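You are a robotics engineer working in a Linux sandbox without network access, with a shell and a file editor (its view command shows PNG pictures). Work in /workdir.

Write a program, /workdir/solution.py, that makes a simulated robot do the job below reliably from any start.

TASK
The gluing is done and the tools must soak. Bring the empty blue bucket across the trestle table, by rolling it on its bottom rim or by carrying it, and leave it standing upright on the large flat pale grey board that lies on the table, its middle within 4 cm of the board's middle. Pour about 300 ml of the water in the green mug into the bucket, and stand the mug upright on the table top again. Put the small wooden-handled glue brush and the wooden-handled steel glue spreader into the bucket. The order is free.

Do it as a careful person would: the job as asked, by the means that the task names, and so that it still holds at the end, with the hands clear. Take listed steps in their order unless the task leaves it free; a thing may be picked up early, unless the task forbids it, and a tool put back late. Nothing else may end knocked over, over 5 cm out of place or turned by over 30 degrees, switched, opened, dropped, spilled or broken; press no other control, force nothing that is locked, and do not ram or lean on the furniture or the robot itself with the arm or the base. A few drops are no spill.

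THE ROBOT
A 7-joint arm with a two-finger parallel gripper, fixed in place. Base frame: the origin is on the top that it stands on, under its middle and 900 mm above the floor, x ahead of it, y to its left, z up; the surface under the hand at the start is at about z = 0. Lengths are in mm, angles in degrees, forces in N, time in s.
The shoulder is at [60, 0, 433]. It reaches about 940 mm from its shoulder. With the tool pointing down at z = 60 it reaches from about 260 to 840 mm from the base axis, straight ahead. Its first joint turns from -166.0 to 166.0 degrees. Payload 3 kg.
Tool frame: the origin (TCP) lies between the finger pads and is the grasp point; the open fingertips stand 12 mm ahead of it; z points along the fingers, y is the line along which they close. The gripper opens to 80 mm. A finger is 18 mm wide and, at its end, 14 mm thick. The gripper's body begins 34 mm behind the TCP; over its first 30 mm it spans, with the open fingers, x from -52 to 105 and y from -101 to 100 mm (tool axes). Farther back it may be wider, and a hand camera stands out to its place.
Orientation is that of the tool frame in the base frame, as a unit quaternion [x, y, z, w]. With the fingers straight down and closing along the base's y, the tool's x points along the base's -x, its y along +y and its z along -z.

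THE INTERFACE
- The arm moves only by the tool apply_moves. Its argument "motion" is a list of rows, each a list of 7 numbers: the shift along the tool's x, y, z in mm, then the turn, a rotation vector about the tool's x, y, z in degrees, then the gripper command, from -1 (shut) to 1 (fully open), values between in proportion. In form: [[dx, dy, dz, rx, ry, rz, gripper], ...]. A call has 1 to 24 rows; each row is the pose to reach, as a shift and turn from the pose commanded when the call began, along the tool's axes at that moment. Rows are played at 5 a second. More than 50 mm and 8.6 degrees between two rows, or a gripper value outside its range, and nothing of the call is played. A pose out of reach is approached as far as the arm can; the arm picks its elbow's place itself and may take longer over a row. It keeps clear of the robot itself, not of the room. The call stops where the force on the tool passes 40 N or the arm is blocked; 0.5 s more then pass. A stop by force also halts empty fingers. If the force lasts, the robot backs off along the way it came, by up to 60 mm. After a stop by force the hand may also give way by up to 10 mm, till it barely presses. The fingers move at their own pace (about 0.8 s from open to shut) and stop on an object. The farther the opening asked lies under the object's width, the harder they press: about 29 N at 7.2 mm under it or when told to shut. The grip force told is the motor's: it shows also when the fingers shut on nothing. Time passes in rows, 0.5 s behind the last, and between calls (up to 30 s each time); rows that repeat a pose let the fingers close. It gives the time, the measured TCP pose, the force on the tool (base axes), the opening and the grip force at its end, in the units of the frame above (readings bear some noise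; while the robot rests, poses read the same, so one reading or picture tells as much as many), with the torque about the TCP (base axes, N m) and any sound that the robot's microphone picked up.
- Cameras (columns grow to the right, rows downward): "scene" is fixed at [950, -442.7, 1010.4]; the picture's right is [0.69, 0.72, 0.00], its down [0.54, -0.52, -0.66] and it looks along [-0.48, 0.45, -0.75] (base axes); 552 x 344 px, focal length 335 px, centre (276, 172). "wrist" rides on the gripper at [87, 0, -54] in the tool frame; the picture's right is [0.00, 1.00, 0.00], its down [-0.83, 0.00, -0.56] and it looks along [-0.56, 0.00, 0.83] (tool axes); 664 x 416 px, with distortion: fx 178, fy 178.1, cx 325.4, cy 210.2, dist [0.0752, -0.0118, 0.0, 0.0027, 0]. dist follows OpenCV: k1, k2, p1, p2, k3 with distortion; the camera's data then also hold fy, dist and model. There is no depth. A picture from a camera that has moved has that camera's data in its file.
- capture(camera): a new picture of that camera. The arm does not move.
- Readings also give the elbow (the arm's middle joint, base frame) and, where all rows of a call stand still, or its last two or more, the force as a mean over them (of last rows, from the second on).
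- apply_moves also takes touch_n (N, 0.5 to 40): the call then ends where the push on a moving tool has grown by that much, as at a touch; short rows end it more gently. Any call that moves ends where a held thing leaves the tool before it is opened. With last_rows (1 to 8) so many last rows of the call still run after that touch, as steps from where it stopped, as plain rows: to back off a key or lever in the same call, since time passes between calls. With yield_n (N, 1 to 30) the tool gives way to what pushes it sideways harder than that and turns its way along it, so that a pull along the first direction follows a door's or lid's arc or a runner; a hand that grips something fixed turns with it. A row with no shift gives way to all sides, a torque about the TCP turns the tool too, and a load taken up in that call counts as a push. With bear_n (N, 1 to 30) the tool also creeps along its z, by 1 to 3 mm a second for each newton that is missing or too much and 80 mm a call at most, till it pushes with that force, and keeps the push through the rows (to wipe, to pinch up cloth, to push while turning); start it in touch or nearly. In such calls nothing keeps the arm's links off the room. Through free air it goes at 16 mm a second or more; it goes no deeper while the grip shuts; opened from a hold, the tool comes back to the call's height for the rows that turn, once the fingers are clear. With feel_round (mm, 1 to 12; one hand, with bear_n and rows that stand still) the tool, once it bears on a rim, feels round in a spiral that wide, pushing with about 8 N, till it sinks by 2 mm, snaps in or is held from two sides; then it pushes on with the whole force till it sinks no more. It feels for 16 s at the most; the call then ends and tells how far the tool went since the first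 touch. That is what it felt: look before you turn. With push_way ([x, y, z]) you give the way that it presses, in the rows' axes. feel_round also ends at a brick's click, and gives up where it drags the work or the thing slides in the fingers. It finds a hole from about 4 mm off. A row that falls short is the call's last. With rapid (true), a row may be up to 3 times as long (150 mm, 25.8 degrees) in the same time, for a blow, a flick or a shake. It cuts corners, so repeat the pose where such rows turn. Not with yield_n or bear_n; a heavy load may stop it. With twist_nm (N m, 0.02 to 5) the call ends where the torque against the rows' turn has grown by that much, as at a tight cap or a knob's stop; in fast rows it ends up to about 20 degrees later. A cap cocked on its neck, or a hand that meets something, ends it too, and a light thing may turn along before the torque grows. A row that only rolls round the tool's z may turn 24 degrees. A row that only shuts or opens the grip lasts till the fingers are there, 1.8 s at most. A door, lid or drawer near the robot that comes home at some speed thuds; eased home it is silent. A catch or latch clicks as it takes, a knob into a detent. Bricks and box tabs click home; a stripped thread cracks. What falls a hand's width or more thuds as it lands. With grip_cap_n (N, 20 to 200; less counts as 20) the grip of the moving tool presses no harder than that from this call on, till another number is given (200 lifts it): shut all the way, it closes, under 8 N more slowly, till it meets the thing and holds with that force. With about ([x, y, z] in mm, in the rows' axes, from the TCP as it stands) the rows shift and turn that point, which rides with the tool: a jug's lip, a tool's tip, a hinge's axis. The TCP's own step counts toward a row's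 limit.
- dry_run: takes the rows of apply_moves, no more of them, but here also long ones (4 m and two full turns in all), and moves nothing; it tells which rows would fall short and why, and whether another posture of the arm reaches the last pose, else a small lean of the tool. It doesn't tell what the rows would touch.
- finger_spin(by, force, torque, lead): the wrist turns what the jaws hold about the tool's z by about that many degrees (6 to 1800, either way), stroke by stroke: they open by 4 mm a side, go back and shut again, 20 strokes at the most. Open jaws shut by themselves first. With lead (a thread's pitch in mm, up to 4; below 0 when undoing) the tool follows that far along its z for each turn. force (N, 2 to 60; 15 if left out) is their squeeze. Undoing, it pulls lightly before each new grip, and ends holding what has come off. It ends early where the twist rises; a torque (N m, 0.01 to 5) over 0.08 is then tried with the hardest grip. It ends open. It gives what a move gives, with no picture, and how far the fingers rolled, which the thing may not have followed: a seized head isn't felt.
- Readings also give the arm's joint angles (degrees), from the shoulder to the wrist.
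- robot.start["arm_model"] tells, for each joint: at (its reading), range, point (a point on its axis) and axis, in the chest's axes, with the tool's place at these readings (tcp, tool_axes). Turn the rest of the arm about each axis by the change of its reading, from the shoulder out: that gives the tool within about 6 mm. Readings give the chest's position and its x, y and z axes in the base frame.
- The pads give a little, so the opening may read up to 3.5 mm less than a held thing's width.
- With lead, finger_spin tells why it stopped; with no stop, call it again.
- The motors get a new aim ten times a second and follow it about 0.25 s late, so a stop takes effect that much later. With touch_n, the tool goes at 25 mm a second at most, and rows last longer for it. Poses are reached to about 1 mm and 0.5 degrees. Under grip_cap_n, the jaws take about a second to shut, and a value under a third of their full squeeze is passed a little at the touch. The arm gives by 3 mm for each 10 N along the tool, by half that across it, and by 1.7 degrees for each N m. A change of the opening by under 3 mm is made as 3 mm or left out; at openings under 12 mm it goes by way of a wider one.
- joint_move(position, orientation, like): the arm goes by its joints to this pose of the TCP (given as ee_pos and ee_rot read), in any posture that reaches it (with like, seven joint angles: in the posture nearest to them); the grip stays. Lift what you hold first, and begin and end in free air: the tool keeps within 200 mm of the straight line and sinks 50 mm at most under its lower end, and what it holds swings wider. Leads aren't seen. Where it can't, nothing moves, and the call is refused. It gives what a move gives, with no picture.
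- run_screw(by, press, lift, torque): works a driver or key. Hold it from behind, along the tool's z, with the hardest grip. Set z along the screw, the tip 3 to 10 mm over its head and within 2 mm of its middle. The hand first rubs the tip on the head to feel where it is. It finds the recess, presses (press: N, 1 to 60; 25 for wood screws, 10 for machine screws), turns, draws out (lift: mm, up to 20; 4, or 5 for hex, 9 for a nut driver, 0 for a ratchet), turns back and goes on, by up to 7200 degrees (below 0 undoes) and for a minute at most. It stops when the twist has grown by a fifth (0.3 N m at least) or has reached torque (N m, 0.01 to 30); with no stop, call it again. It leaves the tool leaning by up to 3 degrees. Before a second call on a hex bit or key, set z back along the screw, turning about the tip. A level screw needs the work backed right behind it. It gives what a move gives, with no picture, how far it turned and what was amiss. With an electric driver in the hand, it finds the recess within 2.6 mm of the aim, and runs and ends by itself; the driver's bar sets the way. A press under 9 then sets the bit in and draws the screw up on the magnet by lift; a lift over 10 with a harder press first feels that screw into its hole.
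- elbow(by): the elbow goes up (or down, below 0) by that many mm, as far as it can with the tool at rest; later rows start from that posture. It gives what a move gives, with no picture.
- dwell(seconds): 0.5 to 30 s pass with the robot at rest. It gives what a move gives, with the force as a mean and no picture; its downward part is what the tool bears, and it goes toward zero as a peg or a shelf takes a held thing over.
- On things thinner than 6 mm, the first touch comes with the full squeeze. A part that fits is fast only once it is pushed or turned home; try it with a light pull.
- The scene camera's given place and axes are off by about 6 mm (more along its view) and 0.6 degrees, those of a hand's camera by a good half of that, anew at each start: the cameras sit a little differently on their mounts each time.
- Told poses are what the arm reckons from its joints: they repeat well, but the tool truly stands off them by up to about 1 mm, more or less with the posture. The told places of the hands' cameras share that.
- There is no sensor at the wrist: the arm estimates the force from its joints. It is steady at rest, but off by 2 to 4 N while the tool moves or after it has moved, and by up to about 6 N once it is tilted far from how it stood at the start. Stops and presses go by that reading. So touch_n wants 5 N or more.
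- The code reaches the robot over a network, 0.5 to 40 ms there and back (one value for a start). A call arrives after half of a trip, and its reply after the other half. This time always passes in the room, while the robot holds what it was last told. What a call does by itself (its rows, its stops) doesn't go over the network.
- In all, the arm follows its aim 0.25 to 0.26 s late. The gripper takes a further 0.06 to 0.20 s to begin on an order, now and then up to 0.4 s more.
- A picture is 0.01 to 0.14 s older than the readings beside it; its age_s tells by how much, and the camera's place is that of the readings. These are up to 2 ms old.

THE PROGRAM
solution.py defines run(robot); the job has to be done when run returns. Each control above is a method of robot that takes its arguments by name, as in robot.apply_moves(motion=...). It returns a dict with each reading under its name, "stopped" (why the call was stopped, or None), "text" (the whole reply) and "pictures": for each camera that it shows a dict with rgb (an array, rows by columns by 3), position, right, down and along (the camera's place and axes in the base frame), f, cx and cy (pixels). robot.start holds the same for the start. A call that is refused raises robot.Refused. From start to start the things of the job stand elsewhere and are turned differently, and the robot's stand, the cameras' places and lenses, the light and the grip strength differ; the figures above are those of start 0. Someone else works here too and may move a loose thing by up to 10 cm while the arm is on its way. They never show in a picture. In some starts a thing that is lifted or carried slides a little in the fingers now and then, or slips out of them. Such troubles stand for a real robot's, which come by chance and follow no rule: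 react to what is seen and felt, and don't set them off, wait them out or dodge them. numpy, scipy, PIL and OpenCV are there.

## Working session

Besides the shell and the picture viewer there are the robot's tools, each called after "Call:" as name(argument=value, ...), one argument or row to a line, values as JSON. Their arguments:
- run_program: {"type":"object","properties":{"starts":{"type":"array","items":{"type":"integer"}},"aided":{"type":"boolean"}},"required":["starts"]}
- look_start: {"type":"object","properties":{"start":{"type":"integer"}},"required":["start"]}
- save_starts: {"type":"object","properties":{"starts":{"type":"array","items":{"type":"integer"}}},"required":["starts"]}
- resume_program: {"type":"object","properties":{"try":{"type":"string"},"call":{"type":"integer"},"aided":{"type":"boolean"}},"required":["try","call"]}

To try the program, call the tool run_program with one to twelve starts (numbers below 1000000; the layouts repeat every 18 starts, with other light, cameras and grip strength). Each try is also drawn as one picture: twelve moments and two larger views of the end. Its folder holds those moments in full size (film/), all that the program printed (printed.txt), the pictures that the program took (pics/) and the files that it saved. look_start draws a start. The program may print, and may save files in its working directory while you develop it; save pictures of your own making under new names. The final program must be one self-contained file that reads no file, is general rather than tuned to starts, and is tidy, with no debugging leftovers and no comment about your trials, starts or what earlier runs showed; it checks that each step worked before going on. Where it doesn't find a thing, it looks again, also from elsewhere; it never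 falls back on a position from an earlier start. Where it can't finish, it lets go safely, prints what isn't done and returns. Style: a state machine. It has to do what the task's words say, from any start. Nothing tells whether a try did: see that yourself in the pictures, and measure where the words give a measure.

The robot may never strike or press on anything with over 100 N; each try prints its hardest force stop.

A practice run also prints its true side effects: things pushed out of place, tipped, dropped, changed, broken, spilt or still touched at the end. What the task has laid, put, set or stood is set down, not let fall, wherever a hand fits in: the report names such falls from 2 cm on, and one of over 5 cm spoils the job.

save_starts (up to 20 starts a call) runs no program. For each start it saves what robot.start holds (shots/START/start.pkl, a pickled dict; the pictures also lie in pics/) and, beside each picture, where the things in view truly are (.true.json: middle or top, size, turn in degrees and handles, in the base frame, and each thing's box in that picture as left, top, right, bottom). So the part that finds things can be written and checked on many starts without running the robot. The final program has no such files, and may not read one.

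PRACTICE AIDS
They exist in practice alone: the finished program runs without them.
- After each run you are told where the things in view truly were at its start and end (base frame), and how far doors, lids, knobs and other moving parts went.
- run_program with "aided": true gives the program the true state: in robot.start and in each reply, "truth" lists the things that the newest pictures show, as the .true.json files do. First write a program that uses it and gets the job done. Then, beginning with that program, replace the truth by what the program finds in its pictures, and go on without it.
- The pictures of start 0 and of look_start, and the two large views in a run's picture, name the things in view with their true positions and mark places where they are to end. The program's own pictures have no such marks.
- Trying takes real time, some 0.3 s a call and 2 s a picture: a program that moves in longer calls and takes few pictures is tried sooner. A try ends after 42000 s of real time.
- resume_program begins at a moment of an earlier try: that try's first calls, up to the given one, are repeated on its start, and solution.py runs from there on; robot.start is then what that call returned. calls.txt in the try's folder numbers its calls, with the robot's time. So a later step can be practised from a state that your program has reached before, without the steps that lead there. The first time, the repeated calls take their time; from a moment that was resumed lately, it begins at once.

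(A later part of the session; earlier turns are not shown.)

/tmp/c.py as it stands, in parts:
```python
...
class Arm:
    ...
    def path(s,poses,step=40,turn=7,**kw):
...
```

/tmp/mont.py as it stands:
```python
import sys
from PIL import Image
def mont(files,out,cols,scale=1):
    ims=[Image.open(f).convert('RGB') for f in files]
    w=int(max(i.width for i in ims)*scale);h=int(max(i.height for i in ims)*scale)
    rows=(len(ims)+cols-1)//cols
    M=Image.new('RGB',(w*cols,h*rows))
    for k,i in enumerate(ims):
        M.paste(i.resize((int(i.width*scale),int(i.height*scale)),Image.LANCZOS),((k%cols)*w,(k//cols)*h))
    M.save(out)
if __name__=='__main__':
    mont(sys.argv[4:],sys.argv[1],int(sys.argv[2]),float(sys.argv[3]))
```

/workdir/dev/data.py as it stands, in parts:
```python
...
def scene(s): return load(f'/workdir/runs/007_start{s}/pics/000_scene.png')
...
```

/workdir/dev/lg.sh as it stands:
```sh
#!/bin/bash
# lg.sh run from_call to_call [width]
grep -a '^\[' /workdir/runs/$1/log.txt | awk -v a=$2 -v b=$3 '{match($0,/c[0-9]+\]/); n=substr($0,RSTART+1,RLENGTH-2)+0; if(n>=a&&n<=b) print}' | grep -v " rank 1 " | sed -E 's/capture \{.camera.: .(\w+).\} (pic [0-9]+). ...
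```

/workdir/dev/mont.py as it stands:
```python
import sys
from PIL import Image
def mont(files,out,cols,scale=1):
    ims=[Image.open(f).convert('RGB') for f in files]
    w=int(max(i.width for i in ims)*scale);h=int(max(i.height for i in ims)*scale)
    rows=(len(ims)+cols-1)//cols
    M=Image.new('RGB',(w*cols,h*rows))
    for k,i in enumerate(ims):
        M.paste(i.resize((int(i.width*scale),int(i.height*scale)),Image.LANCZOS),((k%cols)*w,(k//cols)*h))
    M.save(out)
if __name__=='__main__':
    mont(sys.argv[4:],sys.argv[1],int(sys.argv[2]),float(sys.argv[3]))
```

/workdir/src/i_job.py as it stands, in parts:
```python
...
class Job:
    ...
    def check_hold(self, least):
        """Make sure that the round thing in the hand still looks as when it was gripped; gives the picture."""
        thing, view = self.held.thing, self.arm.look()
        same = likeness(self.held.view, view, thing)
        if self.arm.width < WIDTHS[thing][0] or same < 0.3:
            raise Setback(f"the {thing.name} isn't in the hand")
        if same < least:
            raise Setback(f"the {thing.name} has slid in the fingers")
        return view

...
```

Call:
run_program(
  starts=[1,4,5,6,7,8,9,10,11,12,13,15],
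  aided=true,
)

```text
start 1: the program ran to its end; ended at 827 s after 441 calls; force stops 0; side effects: glue brush was dropped, not set down; glue brush was let fall 6 cm into its place; picture: runs/011_start1/film.png
truly, at the start (base frame, mm): washing bucket middle [457.0, -31.0, 125.0], turned 136.0 degrees; board offcut middle [64.0, 416.0, 4.0], turned -48.0 degrees; mug middle [405.0, 233.0, 60.0], turned 95.0 degrees; trestle table top [324.0, 93.0, 0.0], turned -127.0 degrees; glue brush middle [803.0, 115.0, 8.0], turned 97.0 degrees; glue spreader middle [566.0, 291.0, 9.0], turned 134.0 degrees
truly, at the end (base frame, mm): washing bucket middle [55.0, 424.0, 133.0], turned -143.0 degrees; board offcut middle [64.0, 416.0, 4.0], turned -48.0 degrees; mug middle [422.0, 40.0, 60.0], turned 121.0 degrees; trestle table top [324.0, 93.0, 0.0], turned -127.0 degrees; glue brush middle [399.0, 215.0, 8.0], turned 18.0 degrees; glue spreader middle [566.0, 291.0, 9.0], turned 134.0 degrees; teak lipping middle [334.0, 373.0, 6.0], turned -123.0 degrees
truly, parts that move: washing bucket handle turns from -132 (shut) to 132 (open) degrees: 131.6 at the start, 131.6 to 131.6 on the way, 131.6 at the end
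Setback in grip_tool: the glue brush no longer lies where it was
Setback in ferry_tool: stopped in row 10: the held thing left the tool; the commanded pose is now the measured one
Setback in grip_tool: stopped in row 5: the held thing left the tool; the commanded pose is now the measured one
Setback in soak_tool: the arm finds no way: it found no way there; nothing moved
Setback in soak_tool: the arm finds no way: it found no way there; nothing moved
Setback in grip_tool: stopped in row 8: the held thing left the tool; the commanded pose is now the measured one
Setback in soak_tool: the arm finds no way: it found no way there; nothing moved
Setback in soak_tool: the arm finds no way: it found no way there; nothing moved
Setback in soak_tool: the arm finds no way: it found no way there; nothing moved
Setback in soak_tool: the arm finds no way: it found no way there; nothing moved
Setback in grip_tool: stopped in row 5: the held thing left the tool; the commanded pose is now the measured one
Setback in grip_tool: stopped in row 8: the held thing left the tool; the commanded pose is now the measured one
Not done: the glue brush isn't in the bucket; the glue spreader isn't in the bucket

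start 4: the program ran to its end; ended at 936 s after 513 calls; force stops 0; side effects: none; picture: runs/011_start4/film.png
truly, at the start (base frame, mm): washing bucket middle [489.0, -126.0, 125.0], turned 45.0 degrees; board offcut middle [126.0, 488.0, 4.0], turned -52.0 degrees; mug middle [366.0, 60.0, 60.0], turned -171.0 degrees; glue brush middle [839.0, 82.0, 8.0], turned -27.0 degrees; glue spreader middle [559.0, 267.0, 9.0], turned -124.0 degrees
truly, at the end (base frame, mm): washing bucket middle [105.0, 497.0, 133.0], turned 125.0 degrees; board offcut middle [126.0, 488.0, 4.0], turned -52.0 degrees; mug middle [370.0, 63.0, 60.0], turned -165.0 degrees; glue brush middle [471.0, -91.0, 8.0], turned 0.0 degrees; glue spreader middle [559.0, 267.0, 9.0], turned -124.0 degrees; glue jar lid middle [743.0, -288.0, 197.0], turned -145.0 degrees; glue jar middle [743.0, -288.0, 103.0], turned -145.0 degrees; cup hinge middle [705.0, 19.0, 7.0], turned -29.0 degrees
truly, parts that move: washing bucket handle turns from -132 (shut) to 132 (open) degrees: 131.6 at the start, 131.6 to 131.6 on the way, 131.6 at the end
Setback in grip_tool: stopped in row 6: the held thing left the tool; the commanded pose is now the measured one
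Setback in soak_tool: the arm finds no way: it found no way there; nothing moved
Setback in soak_tool: the arm finds no way: it found no way there; nothing moved
Setback in soak_tool: the arm finds no way: it found no way there; nothing moved
Setback in soak_tool: the arm finds no way: it found no way there; nothing moved
Setback in grip_tool: something is in the hand's way
Setback in ferry_tool: stopped in row 4: the held thing left the tool; the commanded pose is now the measured one
Setback in soak_tool: stopped in row 6: the held thing left the tool; the commanded pose is now the measured one
Setback in grip_tool: the glue brush no longer lies where it was
Setback in soak_tool: the arm finds no way: it found no way there; nothing moved
Setback in soak_tool: the arm finds no way: it found no way there; nothing moved
Setback in soak_tool: the arm finds no way: it found no way there; nothing moved
Not done: the glue brush isn't in the bucket; the glue spreader isn't in the bucket

start 5: the program ran to its end; ended at 533 s after 270 calls; force stops 0; side effects: none; picture: runs/011_start5/film.png
truly, at the start (base frame, mm): washing bucket middle [537.0, -149.0, 125.0], turned -130.0 degrees; board offcut middle [118.0, 476.0, 4.0], turned 27.0 degrees; mug middle [452.0, 128.0, 60.0], turned 88.0 degrees; trestle table top [359.0, 58.0, 0.0], turned -127.0 degrees; glue brush middle [812.0, 120.0, 8.0], turned -69.0 degrees; glue spreader middle [578.0, 314.0, 9.0], turned 128.0 degrees
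truly, at the end (base frame, mm): washing bucket middle [121.0, 478.0, 133.0], turned -29.0 degrees; board offcut middle [118.0, 476.0, 4.0], turned 27.0 degrees; mug middle [454.0, 128.0, 60.0], turned 86.0 degrees; trestle table top [359.0, 58.0, 0.0], turned -127.0 degrees; glue brush middle [111.0, 427.0, 113.0], turned -129.0 degrees; glue spreader middle [53.0, 489.0, 114.0], turned 168.0 degrees; washing bucket handle middle [73.0, 390.0, 101.0], turned to 131.6 degrees (shut -132.0, open 132.0)
truly, parts that move: washing bucket handle turns from -132 (shut) to 132 (open) degrees: 131.6 at the start, 131.6 to 131.6 on the way, 131.6 at the end
Setback in grip_tool: the glue spreader no longer lies where it was
Done: the bucket is 5 mm from the board's middle and holds about 297 ml and both tools.

start 6: the program ran to its end; ended at 455 s after 230 calls; force stops 0; side effects: none; picture: runs/011_start6/film.png
truly, at the start (base frame, mm): washing bucket middle [491.0, -208.0, 125.0], turned 148.0 degrees; board offcut middle [158.0, 443.0, 4.0], turned -132.0 degrees; mug middle [399.0, 40.0, 60.0], turned -173.0 degrees; trestle table top [359.0, -13.0, 0.0], turned -127.0 degrees; glue brush middle [812.0, 11.0, 8.0], turned 146.0 degrees; glue spreader middle [575.0, 180.0, 9.0], turned 3.0 degrees
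truly, at the end (base frame, mm): washing bucket middle [155.0, 442.0, 133.0], turned -124.0 degrees; board offcut middle [158.0, 443.0, 4.0], turned -132.0 degrees; mug middle [404.0, 44.0, 60.0], turned -173.0 degrees; trestle table top [359.0, -13.0, 0.0], turned -127.0 degrees; glue brush middle [149.0, 377.0, 108.0], turned -98.0 degrees; glue spreader middle [88.0, 454.0, 113.0], turned 170.0 degrees
truly, parts that move: washing bucket handle turns from -132 (shut) to 132 (open) degrees: 131.6 at the start, 131.6 to 131.6 on the way, 131.6 at the end
Setback in pour: the mug has slid in the fingers
Done: the bucket is 4 mm from the board's middle and holds about 289 ml and both tools.

start 7: the program ran to its end; ended at 1123 s after 577 calls; force stops 0; side effects: none; picture: runs/011_start7/film.png
truly, at the start (base frame, mm): washing bucket middle [509.0, -168.0, 125.0], turned 45.0 degrees; board offcut middle [61.0, 388.0, 4.0], turned 118.0 degrees; mug middle [388.0, 81.0, 60.0], turned -22.0 degrees; trestle table top [324.0, 22.0, 0.0], turned -127.0 degrees; glue brush middle [796.0, 14.0, 8.0], turned 151.0 degrees; glue spreader middle [614.0, 217.0, 9.0], turned -35.0 degrees
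truly, at the end (base frame, mm): washing bucket middle [56.0, 393.0, 133.0], turned 156.0 degrees; board offcut middle [61.0, 388.0, 4.0], turned 118.0 degrees; mug middle [393.0, 85.0, 60.0], turned -24.0 degrees; trestle table top [324.0, 22.0, 0.0], turned -127.0 degrees; glue brush middle [441.0, -121.0, 8.0], turned 0.0 degrees; glue spreader middle [500.0, 180.0, 9.0], turned -20.0 degrees; cup hinge middle [669.0, -18.0, 7.0], turned -27.0 degrees
truly, parts that move: washing bucket handle turns from -132 (shut) to 132 (open) degrees: 131.6 at the start, 131.6 to 131.6 on the way, 131.6 at the end
Setback in pour: the mug has slid in the fingers
Setback in pour: the mug has slid in the fingers
Setback in soak_tool: the arm finds no way: it found no way there; nothing moved
Setback in soak_tool: the arm finds no way: it found no way there; nothing moved
Setback in grip_tool: the glue spreader no longer lies where it was
Setback in soak_tool: the arm finds no way: it found no way there; nothing moved
Setback in soak_tool: the arm finds no way: it found no way there; nothing moved
Setback in soak_tool: the arm finds no way: it found no way there; nothing moved
Setback in soak_tool: the arm finds no way: it found no way there; nothing moved
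Setback in soak_tool: the arm finds no way: it found no way there; nothing moved
Setback in soak_tool: the arm finds no way: it found no way there; nothing moved
Setback in soak_tool: the arm finds no way: it found no way there; nothing moved
Not done: the glue brush isn't in the bucket; the glue spreader isn't in the bucket

start 8: the program ran to its end; ended at 1054 s after 558 calls; force stops 0; side effects: none; picture: runs/011_start8/film.png
truly, at the start (base frame, mm): washing bucket middle [444.0, -57.0, 125.0], turned -128.0 degrees; board offcut middle [48.0, 533.0, 4.0], turned -78.0 degrees; mug middle [278.0, 143.0, 60.0], turned 11.0 degrees; trestle table top [288.0, 128.0, 0.0], turned -127.0 degrees; glue brush middle [883.0, 74.0, 8.0], turned 145.0 degrees; glue spreader middle [505.0, 380.0, 9.0], turned -48.0 degrees; glue jar lid middle [672.0, -217.0, 197.0], turned -145.0 degrees
truly, at the end (base frame, mm): washing bucket middle [45.0, 533.0, 133.0], turned -36.0 degrees; board offcut middle [48.0, 533.0, 4.0], turned -78.0 degrees; mug middle [281.0, 143.0, 60.0], turned 15.0 degrees; glue brush middle [440.0, 241.0, 8.0], turned 79.0 degrees; glue spreader middle [529.0, 149.0, 9.0], turned 40.0 degrees; cup hinge middle [634.0, 88.0, 7.0], turned -27.0 degrees
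truly, parts that move: washing bucket handle turns from -132 (shut) to 132 (open) degrees: 131.6 at the start, 131.6 to 131.6 on the way, 131.6 at the end
Setback in soak_tool: the arm finds no way: it found no way there; nothing moved
Setback in soak_tool: the arm finds no way: it found no way there; nothing moved
Setback in soak_tool: the arm finds no way: it found no way there; nothing moved
Setback in soak_tool: the arm finds no way: it found no way there; nothing moved
Setback in soak_tool: the arm finds no way: it found no way there; nothing moved
Setback in soak_tool: the arm finds no way: it found no way there; nothing moved
Setback in soak_tool: the arm finds no way: it found no way there; nothing moved
Setback in soak_tool: the arm finds no way: it found no way there; nothing moved
Setback in soak_tool: the arm finds no way: it found no way there; nothing moved
Setback in soak_tool: the arm finds no way: it found no way there; nothing moved
Setback in soak_tool: the arm finds no way: it found no way there; nothing moved
Setback in soak_tool: the arm finds no way: it found no way there; nothing moved
Not done: the glue brush isn't in the bucket; the glue spreader isn't in the bucket

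start 9: the program ran to its end; ended at 601 s after 304 calls; force stops 0; side effects: none; picture: runs/011_start9/film.png
truly, at the start (base frame, mm): washing bucket middle [499.0, -129.0, 125.0], turned -49.0 degrees; board offcut middle [84.0, 473.0, 4.0], turned 155.0 degrees; mug middle [413.0, 163.0, 60.0], turned 148.0 degrees; trestle table top [324.0, 93.0, 0.0], turned -127.0 degrees; glue brush middle [764.0, 112.0, 8.0], turned -52.0 degrees; glue spreader middle [534.0, 257.0, 9.0], turned -37.0 degrees
truly, at the end (base frame, mm): washing bucket middle [85.0, 476.0, 133.0], turned 35.0 degrees; board offcut middle [84.0, 473.0, 4.0], turned 155.0 degrees; mug middle [387.0, -18.0, 60.0], turned 111.0 degrees; glue brush middle [90.0, 425.0, 113.0], turned -77.0 degrees; glue spreader middle [32.0, 472.0, 106.0], turned 168.0 degrees; washing bucket handle middle [143.0, 394.0, 101.0], turned to 131.6 degrees (shut -132.0, open 132.0)
truly, parts that move: washing bucket handle turns from -132 (shut) to 132 (open) degrees: 131.6 at the start, 131.6 to 131.6 on the way, 131.6 at the end
Setback in pour: the mug has slid in the fingers
Setback in grip_tool: stopped in row 6: the held thing left the tool; the commanded pose is now the measured one
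Setback in soak_tool: stopped in row 4: the held thing left the tool; the commanded pose is now the measured one
Setback in soak_tool: stopped in row 10: the held thing left the tool; the commanded pose is now the measured one
Done: the bucket is 4 mm from the board's middle and holds about 298 ml and both tools.

start 10: the program ran to its end; ended at 1005 s after 534 calls; force stops 0; side effects: none; picture: runs/011_start10/film.png
truly, at the start (base frame, mm): washing bucket middle [359.0, -64.0, 125.0], turned -178.0 degrees; board offcut middle [85.0, 381.0, 4.0], turned -47.0 degrees; mug middle [497.0, 182.0, 60.0], turned -163.0 degrees; trestle table top [359.0, 58.0, 0.0], turned -127.0 degrees; glue brush middle [869.0, 80.0, 8.0], turned -29.0 degrees; glue spreader middle [649.0, 252.0, 9.0], turned -35.0 degrees
truly, at the end (base frame, mm): washing bucket middle [77.0, 377.0, 133.0], turned -88.0 degrees; board offcut middle [85.0, 381.0, 4.0], turned -47.0 degrees; mug middle [498.0, 183.0, 60.0], turned -161.0 degrees; trestle table top [359.0, 58.0, 0.0], turned -127.0 degrees; glue brush middle [442.0, 0.0, 8.0], turned 0.0 degrees; glue spreader middle [649.0, 252.0, 9.0], turned -35.0 degrees; glue jar lid middle [743.0, -288.0, 197.0], turned -145.0 degrees; cup hinge middle [705.0, 17.0, 7.0], turned -27.0 degrees
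truly, parts that move: washing bucket handle turns from -132 (shut) to 132 (open) degrees: 131.6 at the start, 131.6 to 131.6 on the way, 131.6 at the end
Setback in grip_tool: the glue brush no longer lies where it was
Setback in soak_tool: the arm finds no way: it found no way there; nothing moved
Setback in soak_tool: the arm finds no way: it found no way there; nothing moved
Setback in soak_tool: the arm finds no way: it found no way there; nothing moved
Setback in soak_tool: the arm finds no way: it found no way there; nothing moved
Setback in soak_tool: the arm finds no way: it found no way there; nothing moved
Setback in soak_tool: the arm finds no way: it found no way there; nothing moved
Setback in soak_tool: the arm finds no way: it found no way there; nothing moved
Setback in soak_tool: the arm finds no way: it found no way there; nothing moved
Setback in soak_tool: the arm finds no way: it found no way there; nothing moved
Setback in soak_tool: the arm finds no way: it found no way there; nothing moved
Setback in soak_tool: the arm finds no way: it found no way there; nothing moved
Not done: the glue brush isn't in the bucket; the glue spreader isn't in the bucket

start 11: the program ran to its end; ended at 986 s after 516 calls; force stops 0; side effects: spilled 11 ml or g; something was spilt; picture: runs/011_start11/film.png
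truly, at the start (base frame, mm): washing bucket middle [378.0, -192.0, 125.0], turned -45.0 degrees; board offcut middle [61.0, 399.0, 4.0], turned 142.0 degrees; mug middle [443.0, 157.0, 60.0], turned -175.0 degrees; trestle table top [359.0, 58.0, 0.0], turned -127.0 degrees; glue brush middle [868.0, 81.0, 8.0], turned 137.0 degrees; glue spreader middle [598.0, 244.0, 9.0], turned -31.0 degrees; glue jar lid middle [743.0, -288.0, 197.0], turned -145.0 degrees
truly, at the end (base frame, mm): washing bucket middle [47.0, 400.0, 133.0], turned 63.0 degrees; board offcut middle [61.0, 399.0, 4.0], turned 142.0 degrees; mug middle [441.0, 156.0, 60.0], turned 180.0 degrees; trestle table top [359.0, 58.0, 0.0], turned -127.0 degrees; glue brush middle [471.0, -60.0, 8.0], turned 0.0 degrees; glue spreader middle [598.0, 244.0, 9.0], turned -31.0 degrees; glue jar lid middle [743.0, -288.0, 197.0], turned -145.0 degrees; cup hinge middle [705.0, 17.0, 7.0], turned -27.0 degrees; glue jar middle [743.0, -288.0, 103.0], turned -145.0 degrees
truly, parts that move: washing bucket handle turns from -132 (shut) to 132 (open) degrees: 131.6 at the start, 131.6 to 131.6 on the way, 131.6 at the end
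Setback in carry_bucket: stopped in row 8: the held thing left the tool; the commanded pose is now the measured one
Setback in pour: the mug has slid in the fingers
Setback in soak_tool: the arm finds no way: it found no way there; nothing moved
Setback in grip_tool: the glue brush no longer lies where it was
Setback in soak_tool: the arm finds no way: it found no way there; nothing moved
Setback in soak_tool: the arm finds no way: it found no way there; nothing moved
Setback in soak_tool: the arm finds no way: it found no way there; nothing moved
Setback in grip_tool: stopped in row 8: the held thing left the tool; the commanded pose is now the measured one
Setback in grip_tool: stopped in row 11: the held thing left the tool; the commanded pose is now the measured one
Setback in grip_tool: stopped in row 5: the held thing left the tool; the commanded pose is now the measured one
Setback in soak_tool: the arm finds no way: it found no way there; nothing moved
Setback in soak_tool: the arm finds no way: it found no way there; nothing moved
Not done: the glue brush isn't in the bucket; the glue spreader isn't in the bucket

start 12: the program ran to its end; ended at 628 s after 323 calls; force stops 0; side effects: none; picture: runs/011_start12/film.png
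truly, at the start (base frame, mm): washing bucket middle [387.0, -180.0, 125.0], turned -44.0 degrees; board offcut middle [32.0, 429.0, 4.0], turned 160.0 degrees; mug middle [327.0, 85.0, 60.0], turned 161.0 degrees; glue brush middle [808.0, 67.0, 8.0], turned -51.0 degrees; glue spreader middle [548.0, 236.0, 9.0], turned -77.0 degrees
truly, at the end (base frame, mm): washing bucket middle [24.0, 424.0, 133.0], turned 72.0 degrees; board offcut middle [32.0, 429.0, 4.0], turned 160.0 degrees; mug middle [329.0, 87.0, 60.0], turned 163.0 degrees; glue brush middle [-45.0, 425.0, 109.0], turned 178.0 degrees; glue spreader middle [23.0, 422.0, 56.0], turned -94.0 degrees; washing bucket handle middle [119.0, 393.0, 101.0], turned to 131.6 degrees (shut -132.0, open 132.0)
truly, parts that move: washing bucket handle turns from -132 (shut) to 132 (open) degrees: 131.6 at the start, 131.6 to 131.6 on the way, 131.6 at the end
Setback in grip_tool: the glue brush no longer lies where it was
Setback in grip_tool: the glue brush no longer lies where it was
Setback in grip_tool: the glue brush no longer lies where it was
Setback in grip_tool: the glue brush no longer lies where it was
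Setback in grip_tool: the glue brush no longer lies where it was
Setback in grip_tool: the glue brush no longer lies where it was
Setback in grip_tool: the glue brush no longer lies where it was
Done: the bucket is 6 mm from the board's middle and holds about 297 ml and both tools.

start 13: the program ran to its end; ended at 553 s after 276 calls; force stops 0; side effects: none; picture: runs/011_start13/film.png
truly, at the start (base frame, mm): washing bucket middle [279.0, -325.0, 125.0], turned -169.0 degrees; board offcut middle [444.0, 376.0, 4.0], turned 86.0 degrees; mug middle [337.0, -86.0, 60.0], turned 86.0 degrees; glue brush middle [680.0, -524.0, 8.0], turned 92.0 degrees; glue spreader middle [580.0, -83.0, 9.0], turned -158.0 degrees
truly, at the end (base frame, mm): washing bucket middle [439.0, 382.0, 133.0], turned -74.0 degrees; board offcut middle [444.0, 376.0, 4.0], turned 86.0 degrees; mug middle [337.0, -376.0, 60.0], turned 46.0 degrees; trestle table top [295.0, -113.0, 0.0], turned -172.0 degrees; glue brush middle [414.0, 326.0, 113.0], turned -159.0 degrees; glue spreader middle [411.0, 411.0, 100.0], turned 117.0 degrees; washing bucket handle middle [343.0, 355.0, 101.0], turned to 131.6 degrees (shut -132.0, open 132.0)
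truly, parts that move: washing bucket handle turns from -132 (shut) to 132 (open) degrees: 131.6 at the start, 131.6 to 131.6 on the way, 131.6 at the end
Setback in carry_bucket: the bucket has slid in the fingers
Setback in grip_tool: the glue spreader no longer lies where it was
Done: the bucket is 4 mm from the board's middle and holds about 298 ml and both tools.

start 15: the program ran to its end; ended at 724 s after 350 calls; force stops 0; side effects: glue brush was dropped, not set down; glue brush was let fall 6 cm into its place; picture: runs/011_start15/film.png
truly, at the start (base frame, mm): washing bucket middle [362.0, -238.0, 125.0], turned 169.0 degrees; board offcut middle [-1.0, 377.0, 4.0], turned -34.0 degrees; mug middle [436.0, 207.0, 60.0], turned 52.0 degrees; trestle table top [359.0, 58.0, 0.0], turned -127.0 degrees; glue brush middle [846.0, 67.0, 8.0], turned -75.0 degrees; glue spreader middle [587.0, 280.0, 9.0], turned -47.0 degrees
truly, at the end (base frame, mm): washing bucket middle [-8.0, 379.0, 133.0], turned -55.0 degrees; board offcut middle [-1.0, 377.0, 4.0], turned -34.0 degrees; mug middle [541.0, -68.0, 60.0], turned 27.0 degrees; trestle table top [359.0, 58.0, 0.0], turned -127.0 degrees; glue brush middle [505.0, 138.0, 15.0], turned 149.0 degrees; glue spreader middle [587.0, 280.0, 9.0], turned -47.0 degrees; teak lipping middle [369.0, 338.0, 6.0], turned -123.0 degrees
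truly, parts that move: washing bucket handle turns from -132 (shut) to 132 (open) degrees: 131.6 at the start, 131.6 to 131.6 on the way, 131.6 at the end
Setback in carry_bucket: stopped in row 4: the held thing left the tool; the commanded pose is now the measured one
Setback in pour: the mug has slid in the fingers
Setback in grip_tool: stopped in row 9: the held thing left the tool; the commanded pose is now the measured one
Setback in grip_tool: the glue brush no longer lies where it was
Setback in grip_tool: the glue brush no longer lies where it was
Setback in grip_tool: the glue brush no longer lies where it was
Setback in grip_tool: the glue brush no longer lies where it was
Setback in grip_tool: the glue brush no longer lies where it was
Setback in grip_tool: the glue brush no longer lies where it was
Setback in grip_tool: the glue brush no longer lies where it was
Setback in grip_tool: the glue brush no longer lies where it was
Setback in grip_tool: the glue brush no longer lies where it was
Not done: the glue brush isn't in the bucket; the glue spreader isn't in the bucket
```

```bash
cd /workdir && for s in 1 4 7 8 10 11; do n=$(grep -a -m1 "SETBACK soak_tool the arm finds" runs/011_start$s/log.txt | sed -E 's/.* c([0-9]+)\].*/\1/'); echo "== $s"; dev/lg.sh 011_start$s $((n-8)) $n 150 | tail -12; done
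```

```text
== 1
[ 353.8 c177] STATE soak_tool
[ 353.8 c177] rank 24 -> 22 None q [ 110. -18. 9. 127. -1. 64. -150.] (0.0s)
[ 357.0 c178] mv 13 -> [489.3 223.4 500.6] w 25.7 F [-0.5 0.7 -0.9] q [ 28 -20 8 136 -38 57 -91] 
[ 357.0 c179] REFUSED joint_move it found no way there; nothing moved
[ 358.8 c180] jm -> [203.4 459.9 509. ] w 25.7 F [-1.1 0.9 -0.2] q [ 68 -19 10 130 -19 61 -121] 
[ 358.8 c181] REFUSED joint_move it found no way there; nothing moved
[ 360.9 c182] jm -> [ 11.4 480.5 513.5] w 25.7 F [-0.6 0.6 1.1] q [ 88 -19 11 128 -10 63 -136] 
[ 360.9 c183] REFUSED joint_move it found no way there; nothing moved
[ 360.9 c183] SETBACK soak_tool the arm finds no way: it found no way there; nothing moved
[ 360.9 c183] STATE recover
[ 360.9 c183] rank 130 -> 69 ([350. 210. 0.], 20) q [ 27. 1. 2. 105. 6. 109. 10.] (0.1s)
[ 360.9 c183] rank 69 -> 56 ([380. 210. 0.], 20) q [ 29. -8. 3. 116. 8. 107. 12.] (0.1s)
== 4
[ 335.4 c164] STATE soak_tool
[ 335.4 c164] rank 24 -> 22 None q [ 94. -43. 10. 143. 1. 85. -50.] (0.0s)
[ 338.5 c165] mv 13 -> [ 511.7 -147.9 500.9] w 25.4 F [ 0.1 1.1 -1.9] q [-26 -8 -5 120 33 85 60] 
[ 338.5 c166] REFUSED joint_move it found no way there; nothing moved
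[ 341.0 c167] jm -> [333.4 271.3 516.4] w 25.4 F [ 0.4 0.5 -1.6] q [ 34 -26 2 132 17 84 6] 
[ 341.0 c168] REFUSED joint_move it found no way there; nothing moved
[ 342.6 c169] jm -> [150.7 332.8 518. ] w 25.4 F [-0.6 0.7 0. ] q [ 63 -34 7 137 9 85 -22] 
[ 342.6 c170] REFUSED joint_move it found no way there; nothing moved
[ 342.6 c170] SETBACK soak_tool the arm finds no way: it found no way there; nothing moved
[ 342.6 c170] STATE recover
[ 342.6 c170] rank 474 -> 239 ([350. -90. 0.], 340) q [-17. -7. -1. 115. 1. 108. 2.] (0.2s)
[ 342.6 c170] rank 200 -> 188 ([470. -90. 0.], 0) q [-11. -10. -1. 118. -7. 107. -11.] (0.2s)
== 7
[ 448.2 c194] STATE soak_tool
[ 448.2 c194] rank 24 -> 22 None q [ 112. -23. 9. 131. -0. 65. -149.] (0.0s)
[ 451.4 c195] mv 13 -> [657.2 47.1 499.6] w 25.5 F [1.7 0.3 0.5] q [ 4 -6 3 124 -36 36 -119] 
[ 451.4 c196] REFUSED joint_move it found no way there; nothing moved
[ 453.6 c197] jm -> [319.5 464.2 512.1] w 25.5 F [ 1. -0.3 -1. ] q [ 57 -14 7 128 -18 51 -135] 
[ 453.6 c198] REFUSED joint_move it found no way there; nothing moved
[ 455.8 c199] jm -> [ 59.5 494.6 515. ] w 25.5 F [ 1.5 -1.5 -1.5] q [ 83 -19 10 129 -8 58 -142] 
[ 455.8 c200] REFUSED joint_move it found no way there; nothing moved
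[ 455.8 c200] SETBACK soak_tool the arm finds no way: it found no way there; nothing moved
[ 455.8 c200] STATE recover
[ 455.8 c200] rank 470 -> 203 ([350. -90. 0.], 340) q [-17. -7. -1. 115. 1. 108. 2.] (0.2s)
[ 455.8 c200] rank 200 -> 166 ([ 440. -120. 0.], 0) q [-16. -10. -1. 118. -10. 106. -16.] (0.2s)
== 8
[ 241.6 c111] STATE soak_tool
[ 241.6 c111] rank 24 -> 18 None q [101. -33. 10. 136. 0. 82. -41.] (0.0s)
[ 244.9 c112] mv 14 -> [652.2 96.3 499.6] w 25.5 F [1.4 0.2 1.2] q [ 15 -4 -1 121 -40 45 -106] 
[ 244.9 c113] REFUSED joint_move it found no way there; nothing moved
[ 247.0 c114] jm -> [322.8 405.4 516.8] w 25.5 F [1. 0.8 0.4] q [ 58 -18 5 128 -20 64 -74] 
[ 247.0 c115] REFUSED joint_move it found no way there; nothing moved
[ 248.4 c116] jm -> [109.9 417.1 518.3] w 25.5 F [ 0.5 0. -1.2] q [ 78 -26 9 132 -9 73 -58] 
[ 248.4 c117] REFUSED joint_move it found no way there; nothing moved
[ 248.4 c117] SETBACK soak_tool the arm finds no way: it found no way there; nothing moved
[ 248.4 c117] STATE recover
[ 248.4 c117] rank 686 -> 374 ([410. 0. 0.], 0) q [ 0. 1. -0. 106. 0. 110. 0.] (0.3s)
[ 248.4 c117] rank 200 -> 186 ([440. 150. 0.], 80) q [ 18. -23. 5. 133. -28. 91. -52.] (0.2s)
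== 10
[ 327.3 c159] STATE soak_tool
[ 327.3 c159] rank 24 -> 22 None q [ 111. -27. 9. 135. 0. 65. -151.] (0.0s)
[ 330.4 c160] mv 13 -> [458.1 -99.7 499.4] w 25.4 F [ 0.2 0.7 -0.8] q [-21 -29 -7 141 35 69 80] 
[ 330.4 c161] REFUSED joint_move it found no way there; nothing moved
[ 333.9 c162] jm -> [314. 330. 508.7] w 25.4 F [ 1.5 -0.1 0. ] q [ 45 -28 1 137 18 68 -36] 
[ 333.9 c163] REFUSED joint_move it found no way there; nothing moved
[ 336.0 c164] jm -> [ 91.2 423.4 513. ] w 25.4 F [ 0.5 -0.6 -0.6] q [ 76 -28 7 136 10 67 -94] 
[ 336.0 c165] REFUSED joint_move it found no way there; nothing moved
[ 336.0 c165] SETBACK soak_tool the arm finds no way: it found no way there; nothing moved
[ 336.0 c165] STATE recover
[ 336.0 c165] rank 546 -> 216 ([440. 0. 0.], 0) q [ 0. 6. -0. 99. -0. 111. -0.] (0.2s)
[ 336.0 c165] rank 200 -> 153 ([440. 0. 0.], 0) q [ -0. -9. 0. 117. 0. 108. -0.] (0.2s)
== 11
[ 427.4 c204] STATE soak_tool
[ 427.4 c204] rank 24 -> 22 None q [ 112. -21. 9. 129. -1. 65. -148.] (0.0s)
[ 430.5 c205] mv 13 -> [547. -62.1 499.5] w 25.5 F [-1.1 0.1 0.4] q [ -4 12 -1 90 -3 113 -6] 
[ 430.5 c206] REFUSED joint_move it found no way there; nothing moved
[ 433.1 c207] jm -> [323. 407. 508.6] w 25.5 F [-0.9 0.6 0.3] q [ 46 -4 11 110 -1 89 -78] 
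[ 433.1 c208] REFUSED joint_move it found no way there; nothing moved
[ 435.5 c209] jm -> [ 65.6 477.7 513.3] w 25.5 F [-0.5 1.7 0. ] q [ 77 -13 12 120 -1 77 -113] 
[ 435.5 c210] REFUSED joint_move it found no way there; nothing moved
[ 435.5 c210] SETBACK soak_tool the arm finds no way: it found no way there; nothing moved
[ 435.5 c210] STATE recover
[ 435.5 c210] rank 900 -> 504 ([440. 0. 0.], 0) q [ 0. 6. -0. 99. 0. 111. -0.] (0.4s)
[ 435.5 c210] rank 200 -> 176 ([440. 0. 0.], 0) q [ -0. -9. 0. 117. 0. 108. -0.] (0.2s)
```

```bash
cd /workdir && for s in 1 4 5 6 7 8 9 10 11 12 13 15; do echo "== $s"; grep -a "likeness\|water_in_mug" runs/011_start$s/log.txt | sed -E 's/ +/ /g; s/\([0-9.]+s\)//; s/likeness //; s/\[ *[0-9.]+ (c[0-9]+)\]/\1/; s/\.0//g; s/water_in_mug =>/W/' | tr '\n' ';' | cut -c1-900; echo; done
```

```text
== 1
c28 washing bucket true [464, -23, 291] yaw 131 tilt 2 => 0.88 ;c54 W 393.79 ;c64 mug true [406, 232, 121] yaw 95 tilt 0 => 0.99 ;c67 mug true [110, 425, 387] yaw 150 tilt 1 => 0.91 ;c87 W 102.54 ;

== 4
c28 washing bucket true [489, -117, 296] yaw 39 tilt 2 => 0.85 ;c55 W 408.95 ;c65 mug true [370, 62, 122] yaw -166 tilt 0 => 0.99 ;c69 mug true [84, 554, 388] yaw -96 tilt 0 => 0.95 ;c89 W 126.41 ;

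== 5
c28 washing bucket true [555, -158, 291] yaw -120 tilt 2 => 0.90 ;c67 W 396.81 ;c77 mug true [455, 128, 122] yaw 87 tilt 0 => 0.99 ;c81 mug true [159, 498, 386] yaw 143 tilt 1 => 0.94 ;c101 W 99.91 ;

== 6
c28 washing bucket true [497, -197, 297] yaw 142 tilt 1 => 0.96 ;c56 W 393.79 ;c66 mug true [402, 39, 106] yaw 180 tilt 1 => 0.61 ;c87 W 393.79 ;c97 mug true [405, 41, 121] yaw -178 tilt 0 => 0.99 ;c101 mug true [140, 496, 384] yaw -110 tilt 1 => 0.93 ;c121 W 105.18 ;

== 7
c28 washing bucket true [524, -184, 298] yaw 57 tilt 1 => 0.95 ;c55 W 402.88 ;c65 mug true [389, 82, 122] yaw -21 tilt 0 => 0.99 ;c70 mug true [24, 374, 386] yaw 107 tilt 1 => 0.86 ;c95 W 402.88 ;c105 mug true [392, 84, 123] yaw -28 tilt 0 => 0.99 ;c111 mug true [34, 371, 386] yaw 137 tilt 0 => 0.90 ;c136 W 402.88 ;c146 mug true [393, 85, 122] yaw -24 tilt 0 => 0.99 ;c151 mug true [23, 372, 387] yaw 108 tilt 0 => 0.96 ;c172 W 110.47 ;

== 8
c28 washing bucket true [445, -55, 294] yaw -129 tilt 1 => 0.95 ;c55 W 424.22 ;c65 mug true [280, 142, 122] yaw 15 tilt 0 => 0.99 ;c69 mug true [12, 542, 387] yaw 74 tilt 0 => 0.93 ;c89 W 142.49 ;

== 9
c28 washing bucket true [484, -113, 297] yaw -60 tilt 1 => 0.94 ;c55 W 384.73 ;c65 mug true [413, 164, 123] yaw 147 tilt 0 => 0.99 ;c69 mug true [85, 517, 386] yaw -164 tilt 1 => 0.89 ;c92 W 387.75 ;c102 mug true [409, 165, 123] yaw 135 tilt 0 => 0.99 ;c106 mug true [86, 516, 388] yaw -169 tilt 0 => 0.96 ;c126 W 86.79 ;

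== 10
c28 washing bucket true [361, -71, 296] yaw -175 tilt 0 => 0.93 ;c55 W 4155 ;c65 mug true [497, 184, 121] yaw -161 tilt 0 => 0.98 ;c69 mug true [43, 390, 388] yaw -103 tilt 0 => 0.95 ;c89 W 115.77 ;

== 11
c52 washing bucket true [422, -213, 285] yaw -46 tilt 5 => 0.81 ;c79 W 405.91 ;c89 mug true [441, 158, 122] yaw -178 tilt 0 => 0.97 ;c93 mug true [6, 425, 368] yaw -86 tilt 1 => 0.55 ;c118 W 393.79 ;c128 mug true [442, 156, 122] yaw -180 tilt 0 => 0.99 ;c132 mug true [6, 428, 389] yaw -87 tilt 0 => 0.95 ;c152 W 118.42 ;

== 12
c28 washing bucket true [389, -191, 292] yaw -40 tilt 1 => 0.88 ;c55 W 396.81 ;c65 mug true [328, 87, 124] yaw 163 tilt 0 => 0.99 ;c69 mug true [17, 477, 389] yaw -127 tilt 1 => 0.96 ;c89 W 99.91 ;

== 13
c28 washing bucket true [292, -341, 276] yaw -168 tilt 10 => 0.68 ;c58 washing bucket true [270, -340, 284] yaw -164 tilt 6 => 0.82 ;c85 W 402.88 ;c95 mug true [339, -85, 122] yaw 81 tilt 1 => 0.98 ;c99 mug true [491, 384, 388] yaw 133 tilt 1 => 0.97 ;c120 W 105.18 ;

== 15
c53 washing bucket true [411, -292, 278] yaw -179 tilt 9 => 0.72 ;c80 W 430.36 ;c90 mug true [436, 210, 121] yaw 55 tilt 0 => 0.95 ;c94 mug true [-36, 349, 386] yaw 125 tilt 1 => 0.88 ;c117 W 433.43 ;c127 mug true [437, 212, 123] yaw 60 tilt 0 => 0.98 ;c131 mug true [-35, 348, 388] yaw 124 tilt 0 => 0.95 ;c152 W 145.18 ;
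```

```bash
cd /workdir && python3 - <<'P'
import sys; sys.path.insert(0,'dev')
from mont import mont
mont(['shots/4/pics/000_scene.png','shots/13/pics/000_scene.png'] if False else sorted(__import__('glob').glob('shots/4/pics/*scene.png'))+sorted(__import__('glob').glob('shots/13/pics/*scene.png')),'/tmp/m.png',2,1.4)
P
ls runs/011_start4/film | head -20; cat runs/011_start*/log.txt | grep -a "joint_move 0" | sed -E 's/.*-> \[ *([-0-9.]+) +([-0-9.]+) +([-0-9.]+) *\].*q (\[[^]]*\]).*/\1 \2 \3 \4/' | awk '{b=atan2($2,$1)*57.3; if (b>88) printf "%.0f r%.0f z%.0f %s %s %s %s %s %s %s %s\n", b, sqrt($1*$1+$2*$2), $3, $4,$5,$6,$7,$8,$9,$10,$11}' | sort -n | uniq | awk '!s[$1 $3]++' | tail -22
```

```text
00_0s.png
01_51s.png
02_88s.png
03_154s.png
04_242s.png
05_312s.png
06_461s.png
07_561s.png
08_634s.png
09_741s.png
10_821s.png
11_936s.png
89 r481 z514 [ 88 -19 11 128 -10 63 -136]
90 r395 z427 [ 88 -26 10 145 5 60 -16]
90 r395 z428 [ 88 -26 10 145 5 60 -15]
90 r478 z514 [ 82 -12 15 119 1 77 -111]
92 r464 z514 [ 90 -19 11 128 -9 66 -133]
93 r424 z520 [ 77 -22 4 134 49 82 -113]
94 r360 z427 [ 92 -32 10 150 6 62 -16]
94 r360 z428 [ 92 -32 10 150 6 62 -16]
95 r666 z443 [ 97 38 5 59 -2 100 6]
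95 r667 z442 [ 96 38 5 59 -2 100 6]
98 r444 z543 [ 96 -8 8 108 3 96 6]
98 r459 z542 [ 93 -5 11 106 3 96 6]
98 r463 z544 [ 94 -5 10 105 2 96 5]
```

View /workdir/runs/011_start11/film.png

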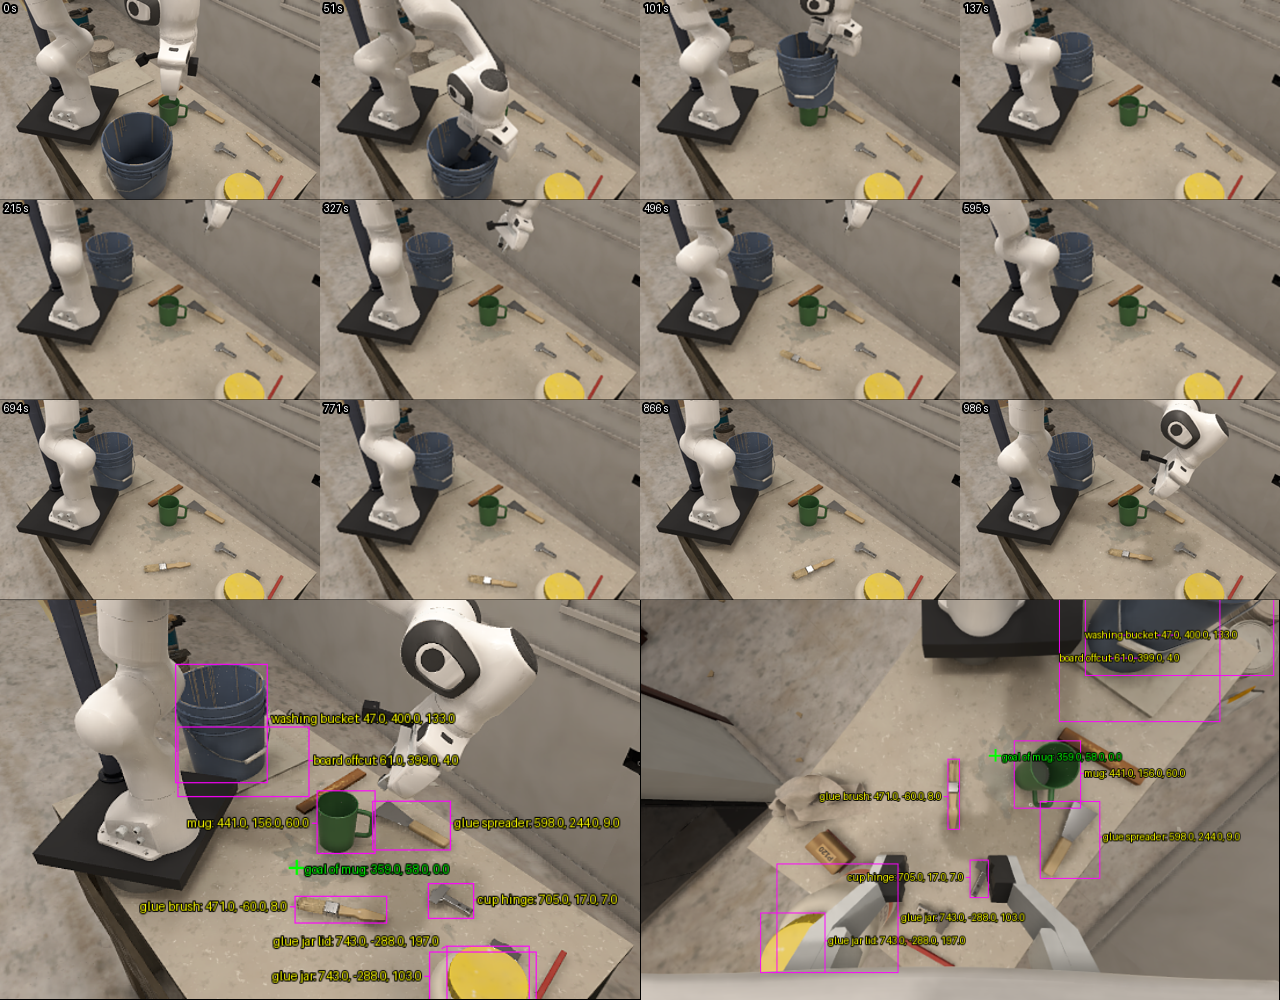

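```bash
cd /workdir && dev/lg.sh 011_start11 80 104 170 | grep -v "find_round\|scene pic"; grep -a "wrist" runs/011_start11/log.txt | sed -E 's/.*(c[0-9]+)\].*pic ([0-9]+).*(mug: \([^)]*\)).*/\1 \2 \3/' | sed -n 28,40p | cut -c1-80
```

```text
[ 150.3 c80] mv 8 -> [466.8 186.2 400.8] w 80.1 F [-0.8 0.7 0.6] q [ 30 1 -4 120 -2 86 -4] 
[ 152.2 c81] jm -> [434.7 200.2 422.1] w 80.1 F [-0.4 -0.3 1.1] q [ 25 -19 4 140 -2 62 44] 
[ 153.9 c82] mv 3 -> [434.7 200.3 421.9] w 36.0 F [-0.5 -0.5 1.2] q [ 25 -19 4 140 -2 62 44] 
[ 157.3 c83] mv 14 -> [434.7 200.1 156.2] w 36.0 F [-1.5 -0.3 0.9] q [ 24 16 3 149 -11 18 53] 
[ 157.3 c84] wrist pic 31
[ 157.3 c84] outline_fit mug => (0.96, [422.3 153.2 0. ]) (0.1s)
[ 160.6 c85] mv 13 {'touch_n': 8} -> [434.3 199.7 93.8] w 36.0 F [-0.7 0.5 1.4] q [ 27 27 -1 146 -14 10 56] 
[ 162.6 c86] mv 5 -> [434. 199.9 93.8] w 3.5 F [-1.4 -0.2 1.3] q [ 28 27 -1 146 -14 9 56] 
[ 162.6 c87] wrist pic 32
[ 162.6 c87] STATE pour
[ 165.8 c88] mv 13 -> [434.6 199.9 155.7] w 3.5 F [-0.2 0.9 -4. ] q [ 24 16 3 149 -11 18 52] 
[ 165.8 c89] wrist pic 33
[ 165.8 c89] likeness mug true [441.0, 158.0, 122.0] yaw -178.0 tilt 0 => 0.97 (0.0s)
[ 171.3 c90] mv 24 -> [392.2 255.2 422.4] w 2.8 F [-0.7 -0.1 -3.9] q [ 29 -21 9 141 1 62 41] 
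[ 176.8 c91] mv 24 -> [173.1 406.7 421.1] w 2.8 F [-1.2 -0.3 -4.5] q [ 49 -22 25 141 7 61 28] 
[ 181.4 c92] mv 20 -> [-38.3 415. 422.1] w 2.8 F [-0.2 0.2 -3.5] q [ 67 -24 35 140 12 62 15] 
[ 181.4 c93] wrist pic 34
[ 181.4 c93] likeness mug true [6.0, 425.0, 368.0] yaw -86.0 tilt 1 => 0.55 (0.0s)
[ 181.4 c93] SETBACK pour the mug has slid in the fingers
[ 181.4 c93] STATE recover
[ 187.0 c94] mv 24 -> [214. 391.3 422.4] w 2.8 F [-0.1 0.9 -4. ] q [ 46 -22 23 141 6 61 30] 
[ 192.4 c95] mv 24 -> [427.1 209.7 422.2] w 2.8 F [-0.8 -0.3 -2.7] q [ 25 -20 6 140 -1 62 44] 
[ 193.1 c96] mv 1 -> [434. 200.3 422.4] w 2.8 F [-1.1 1.1 -4. ] q [ 24 -20 5 140 -1 62 44] 
[ 197.2 c97] mv 18 -> [433.8 200. 158.3] w 2.8 F [-1.5 0. -2.1] q [ 23 15 4 149 -11 19 53] 
[ 201.3 c98] mv 24 {'touch_n': 9} -> [434.9 200. 114.8] w 2.8 F [-1.3 -0.5 -0.8] q [ 25 23 2 147 -14 13 55] TOUCH row 17
[ 202.4 c99] mv 11 {'touch_n': 9} -> [434.9 200.2 114.7] w 2.8 F [-1.4 0.6 -0.5] q [ 25 23 2 147 -14 13 55] TOUCH row 3
[ 204.0 c100] mv 3 -> [433.6 199.8 114.7] w 36.0 F [1.1 0.3 1.8] q [ 25 23 1 147 -14 12 56] 
[ 205.5 c101] mv 5 -> [433.8 199.3 184.7] w 36.0 F [0.5 0.7 1. ] q [ 22 10 5 150 -9 22 51] 
[ 206.7 c102] mv 3 -> [434.2 199.6 185. ] w 36.0 F [0.7 0.4 1. ] q [ 22 10 5 150 -9 22 51] 
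[ 208.8 c103] mv 8 -> [434.1 199.9 400. ] w 36.0 F [1.1 0.4 0.1] q [ 22 -18 7 142 0 58 44] 
[ 208.8 c103] STATE survey
[ 210.3 c104] mv 3 -> [434.2 200. 399.6] w 80.1 F [1. 0.3 0.4] q [ 22 -18 7 142 0 58 44] 
c84 31 mug: ([443. 157.  60.], -175.00)
c87 32 mug: ([440. 158.  60.], -179.00)
c89 33 mug: ([441. 158. 122.], -178.00)
c93 34 mug: ([  6. 425. 368.], -86.00)
c106 35 mug: ([440. 156.  60.], 180.00)
c108 36 mug: ([440. 156.  60.], 180.00)
c110 37 mug: ([440. 156.  60.], 180.00)
c113 39 mug: ([440. 156.  60.], 180.00)
c116 40 mug: ([440. 156.  60.], 180.00)
c118 41 mug: ([440. 156.  60.], 180.00)
c123 42 mug: ([440. 156.  60.], 180.00)
c126 43 mug: ([440. 156.  60.], 180.00)
c128 44 mug: ([442. 156. 122.], -180.00)
```

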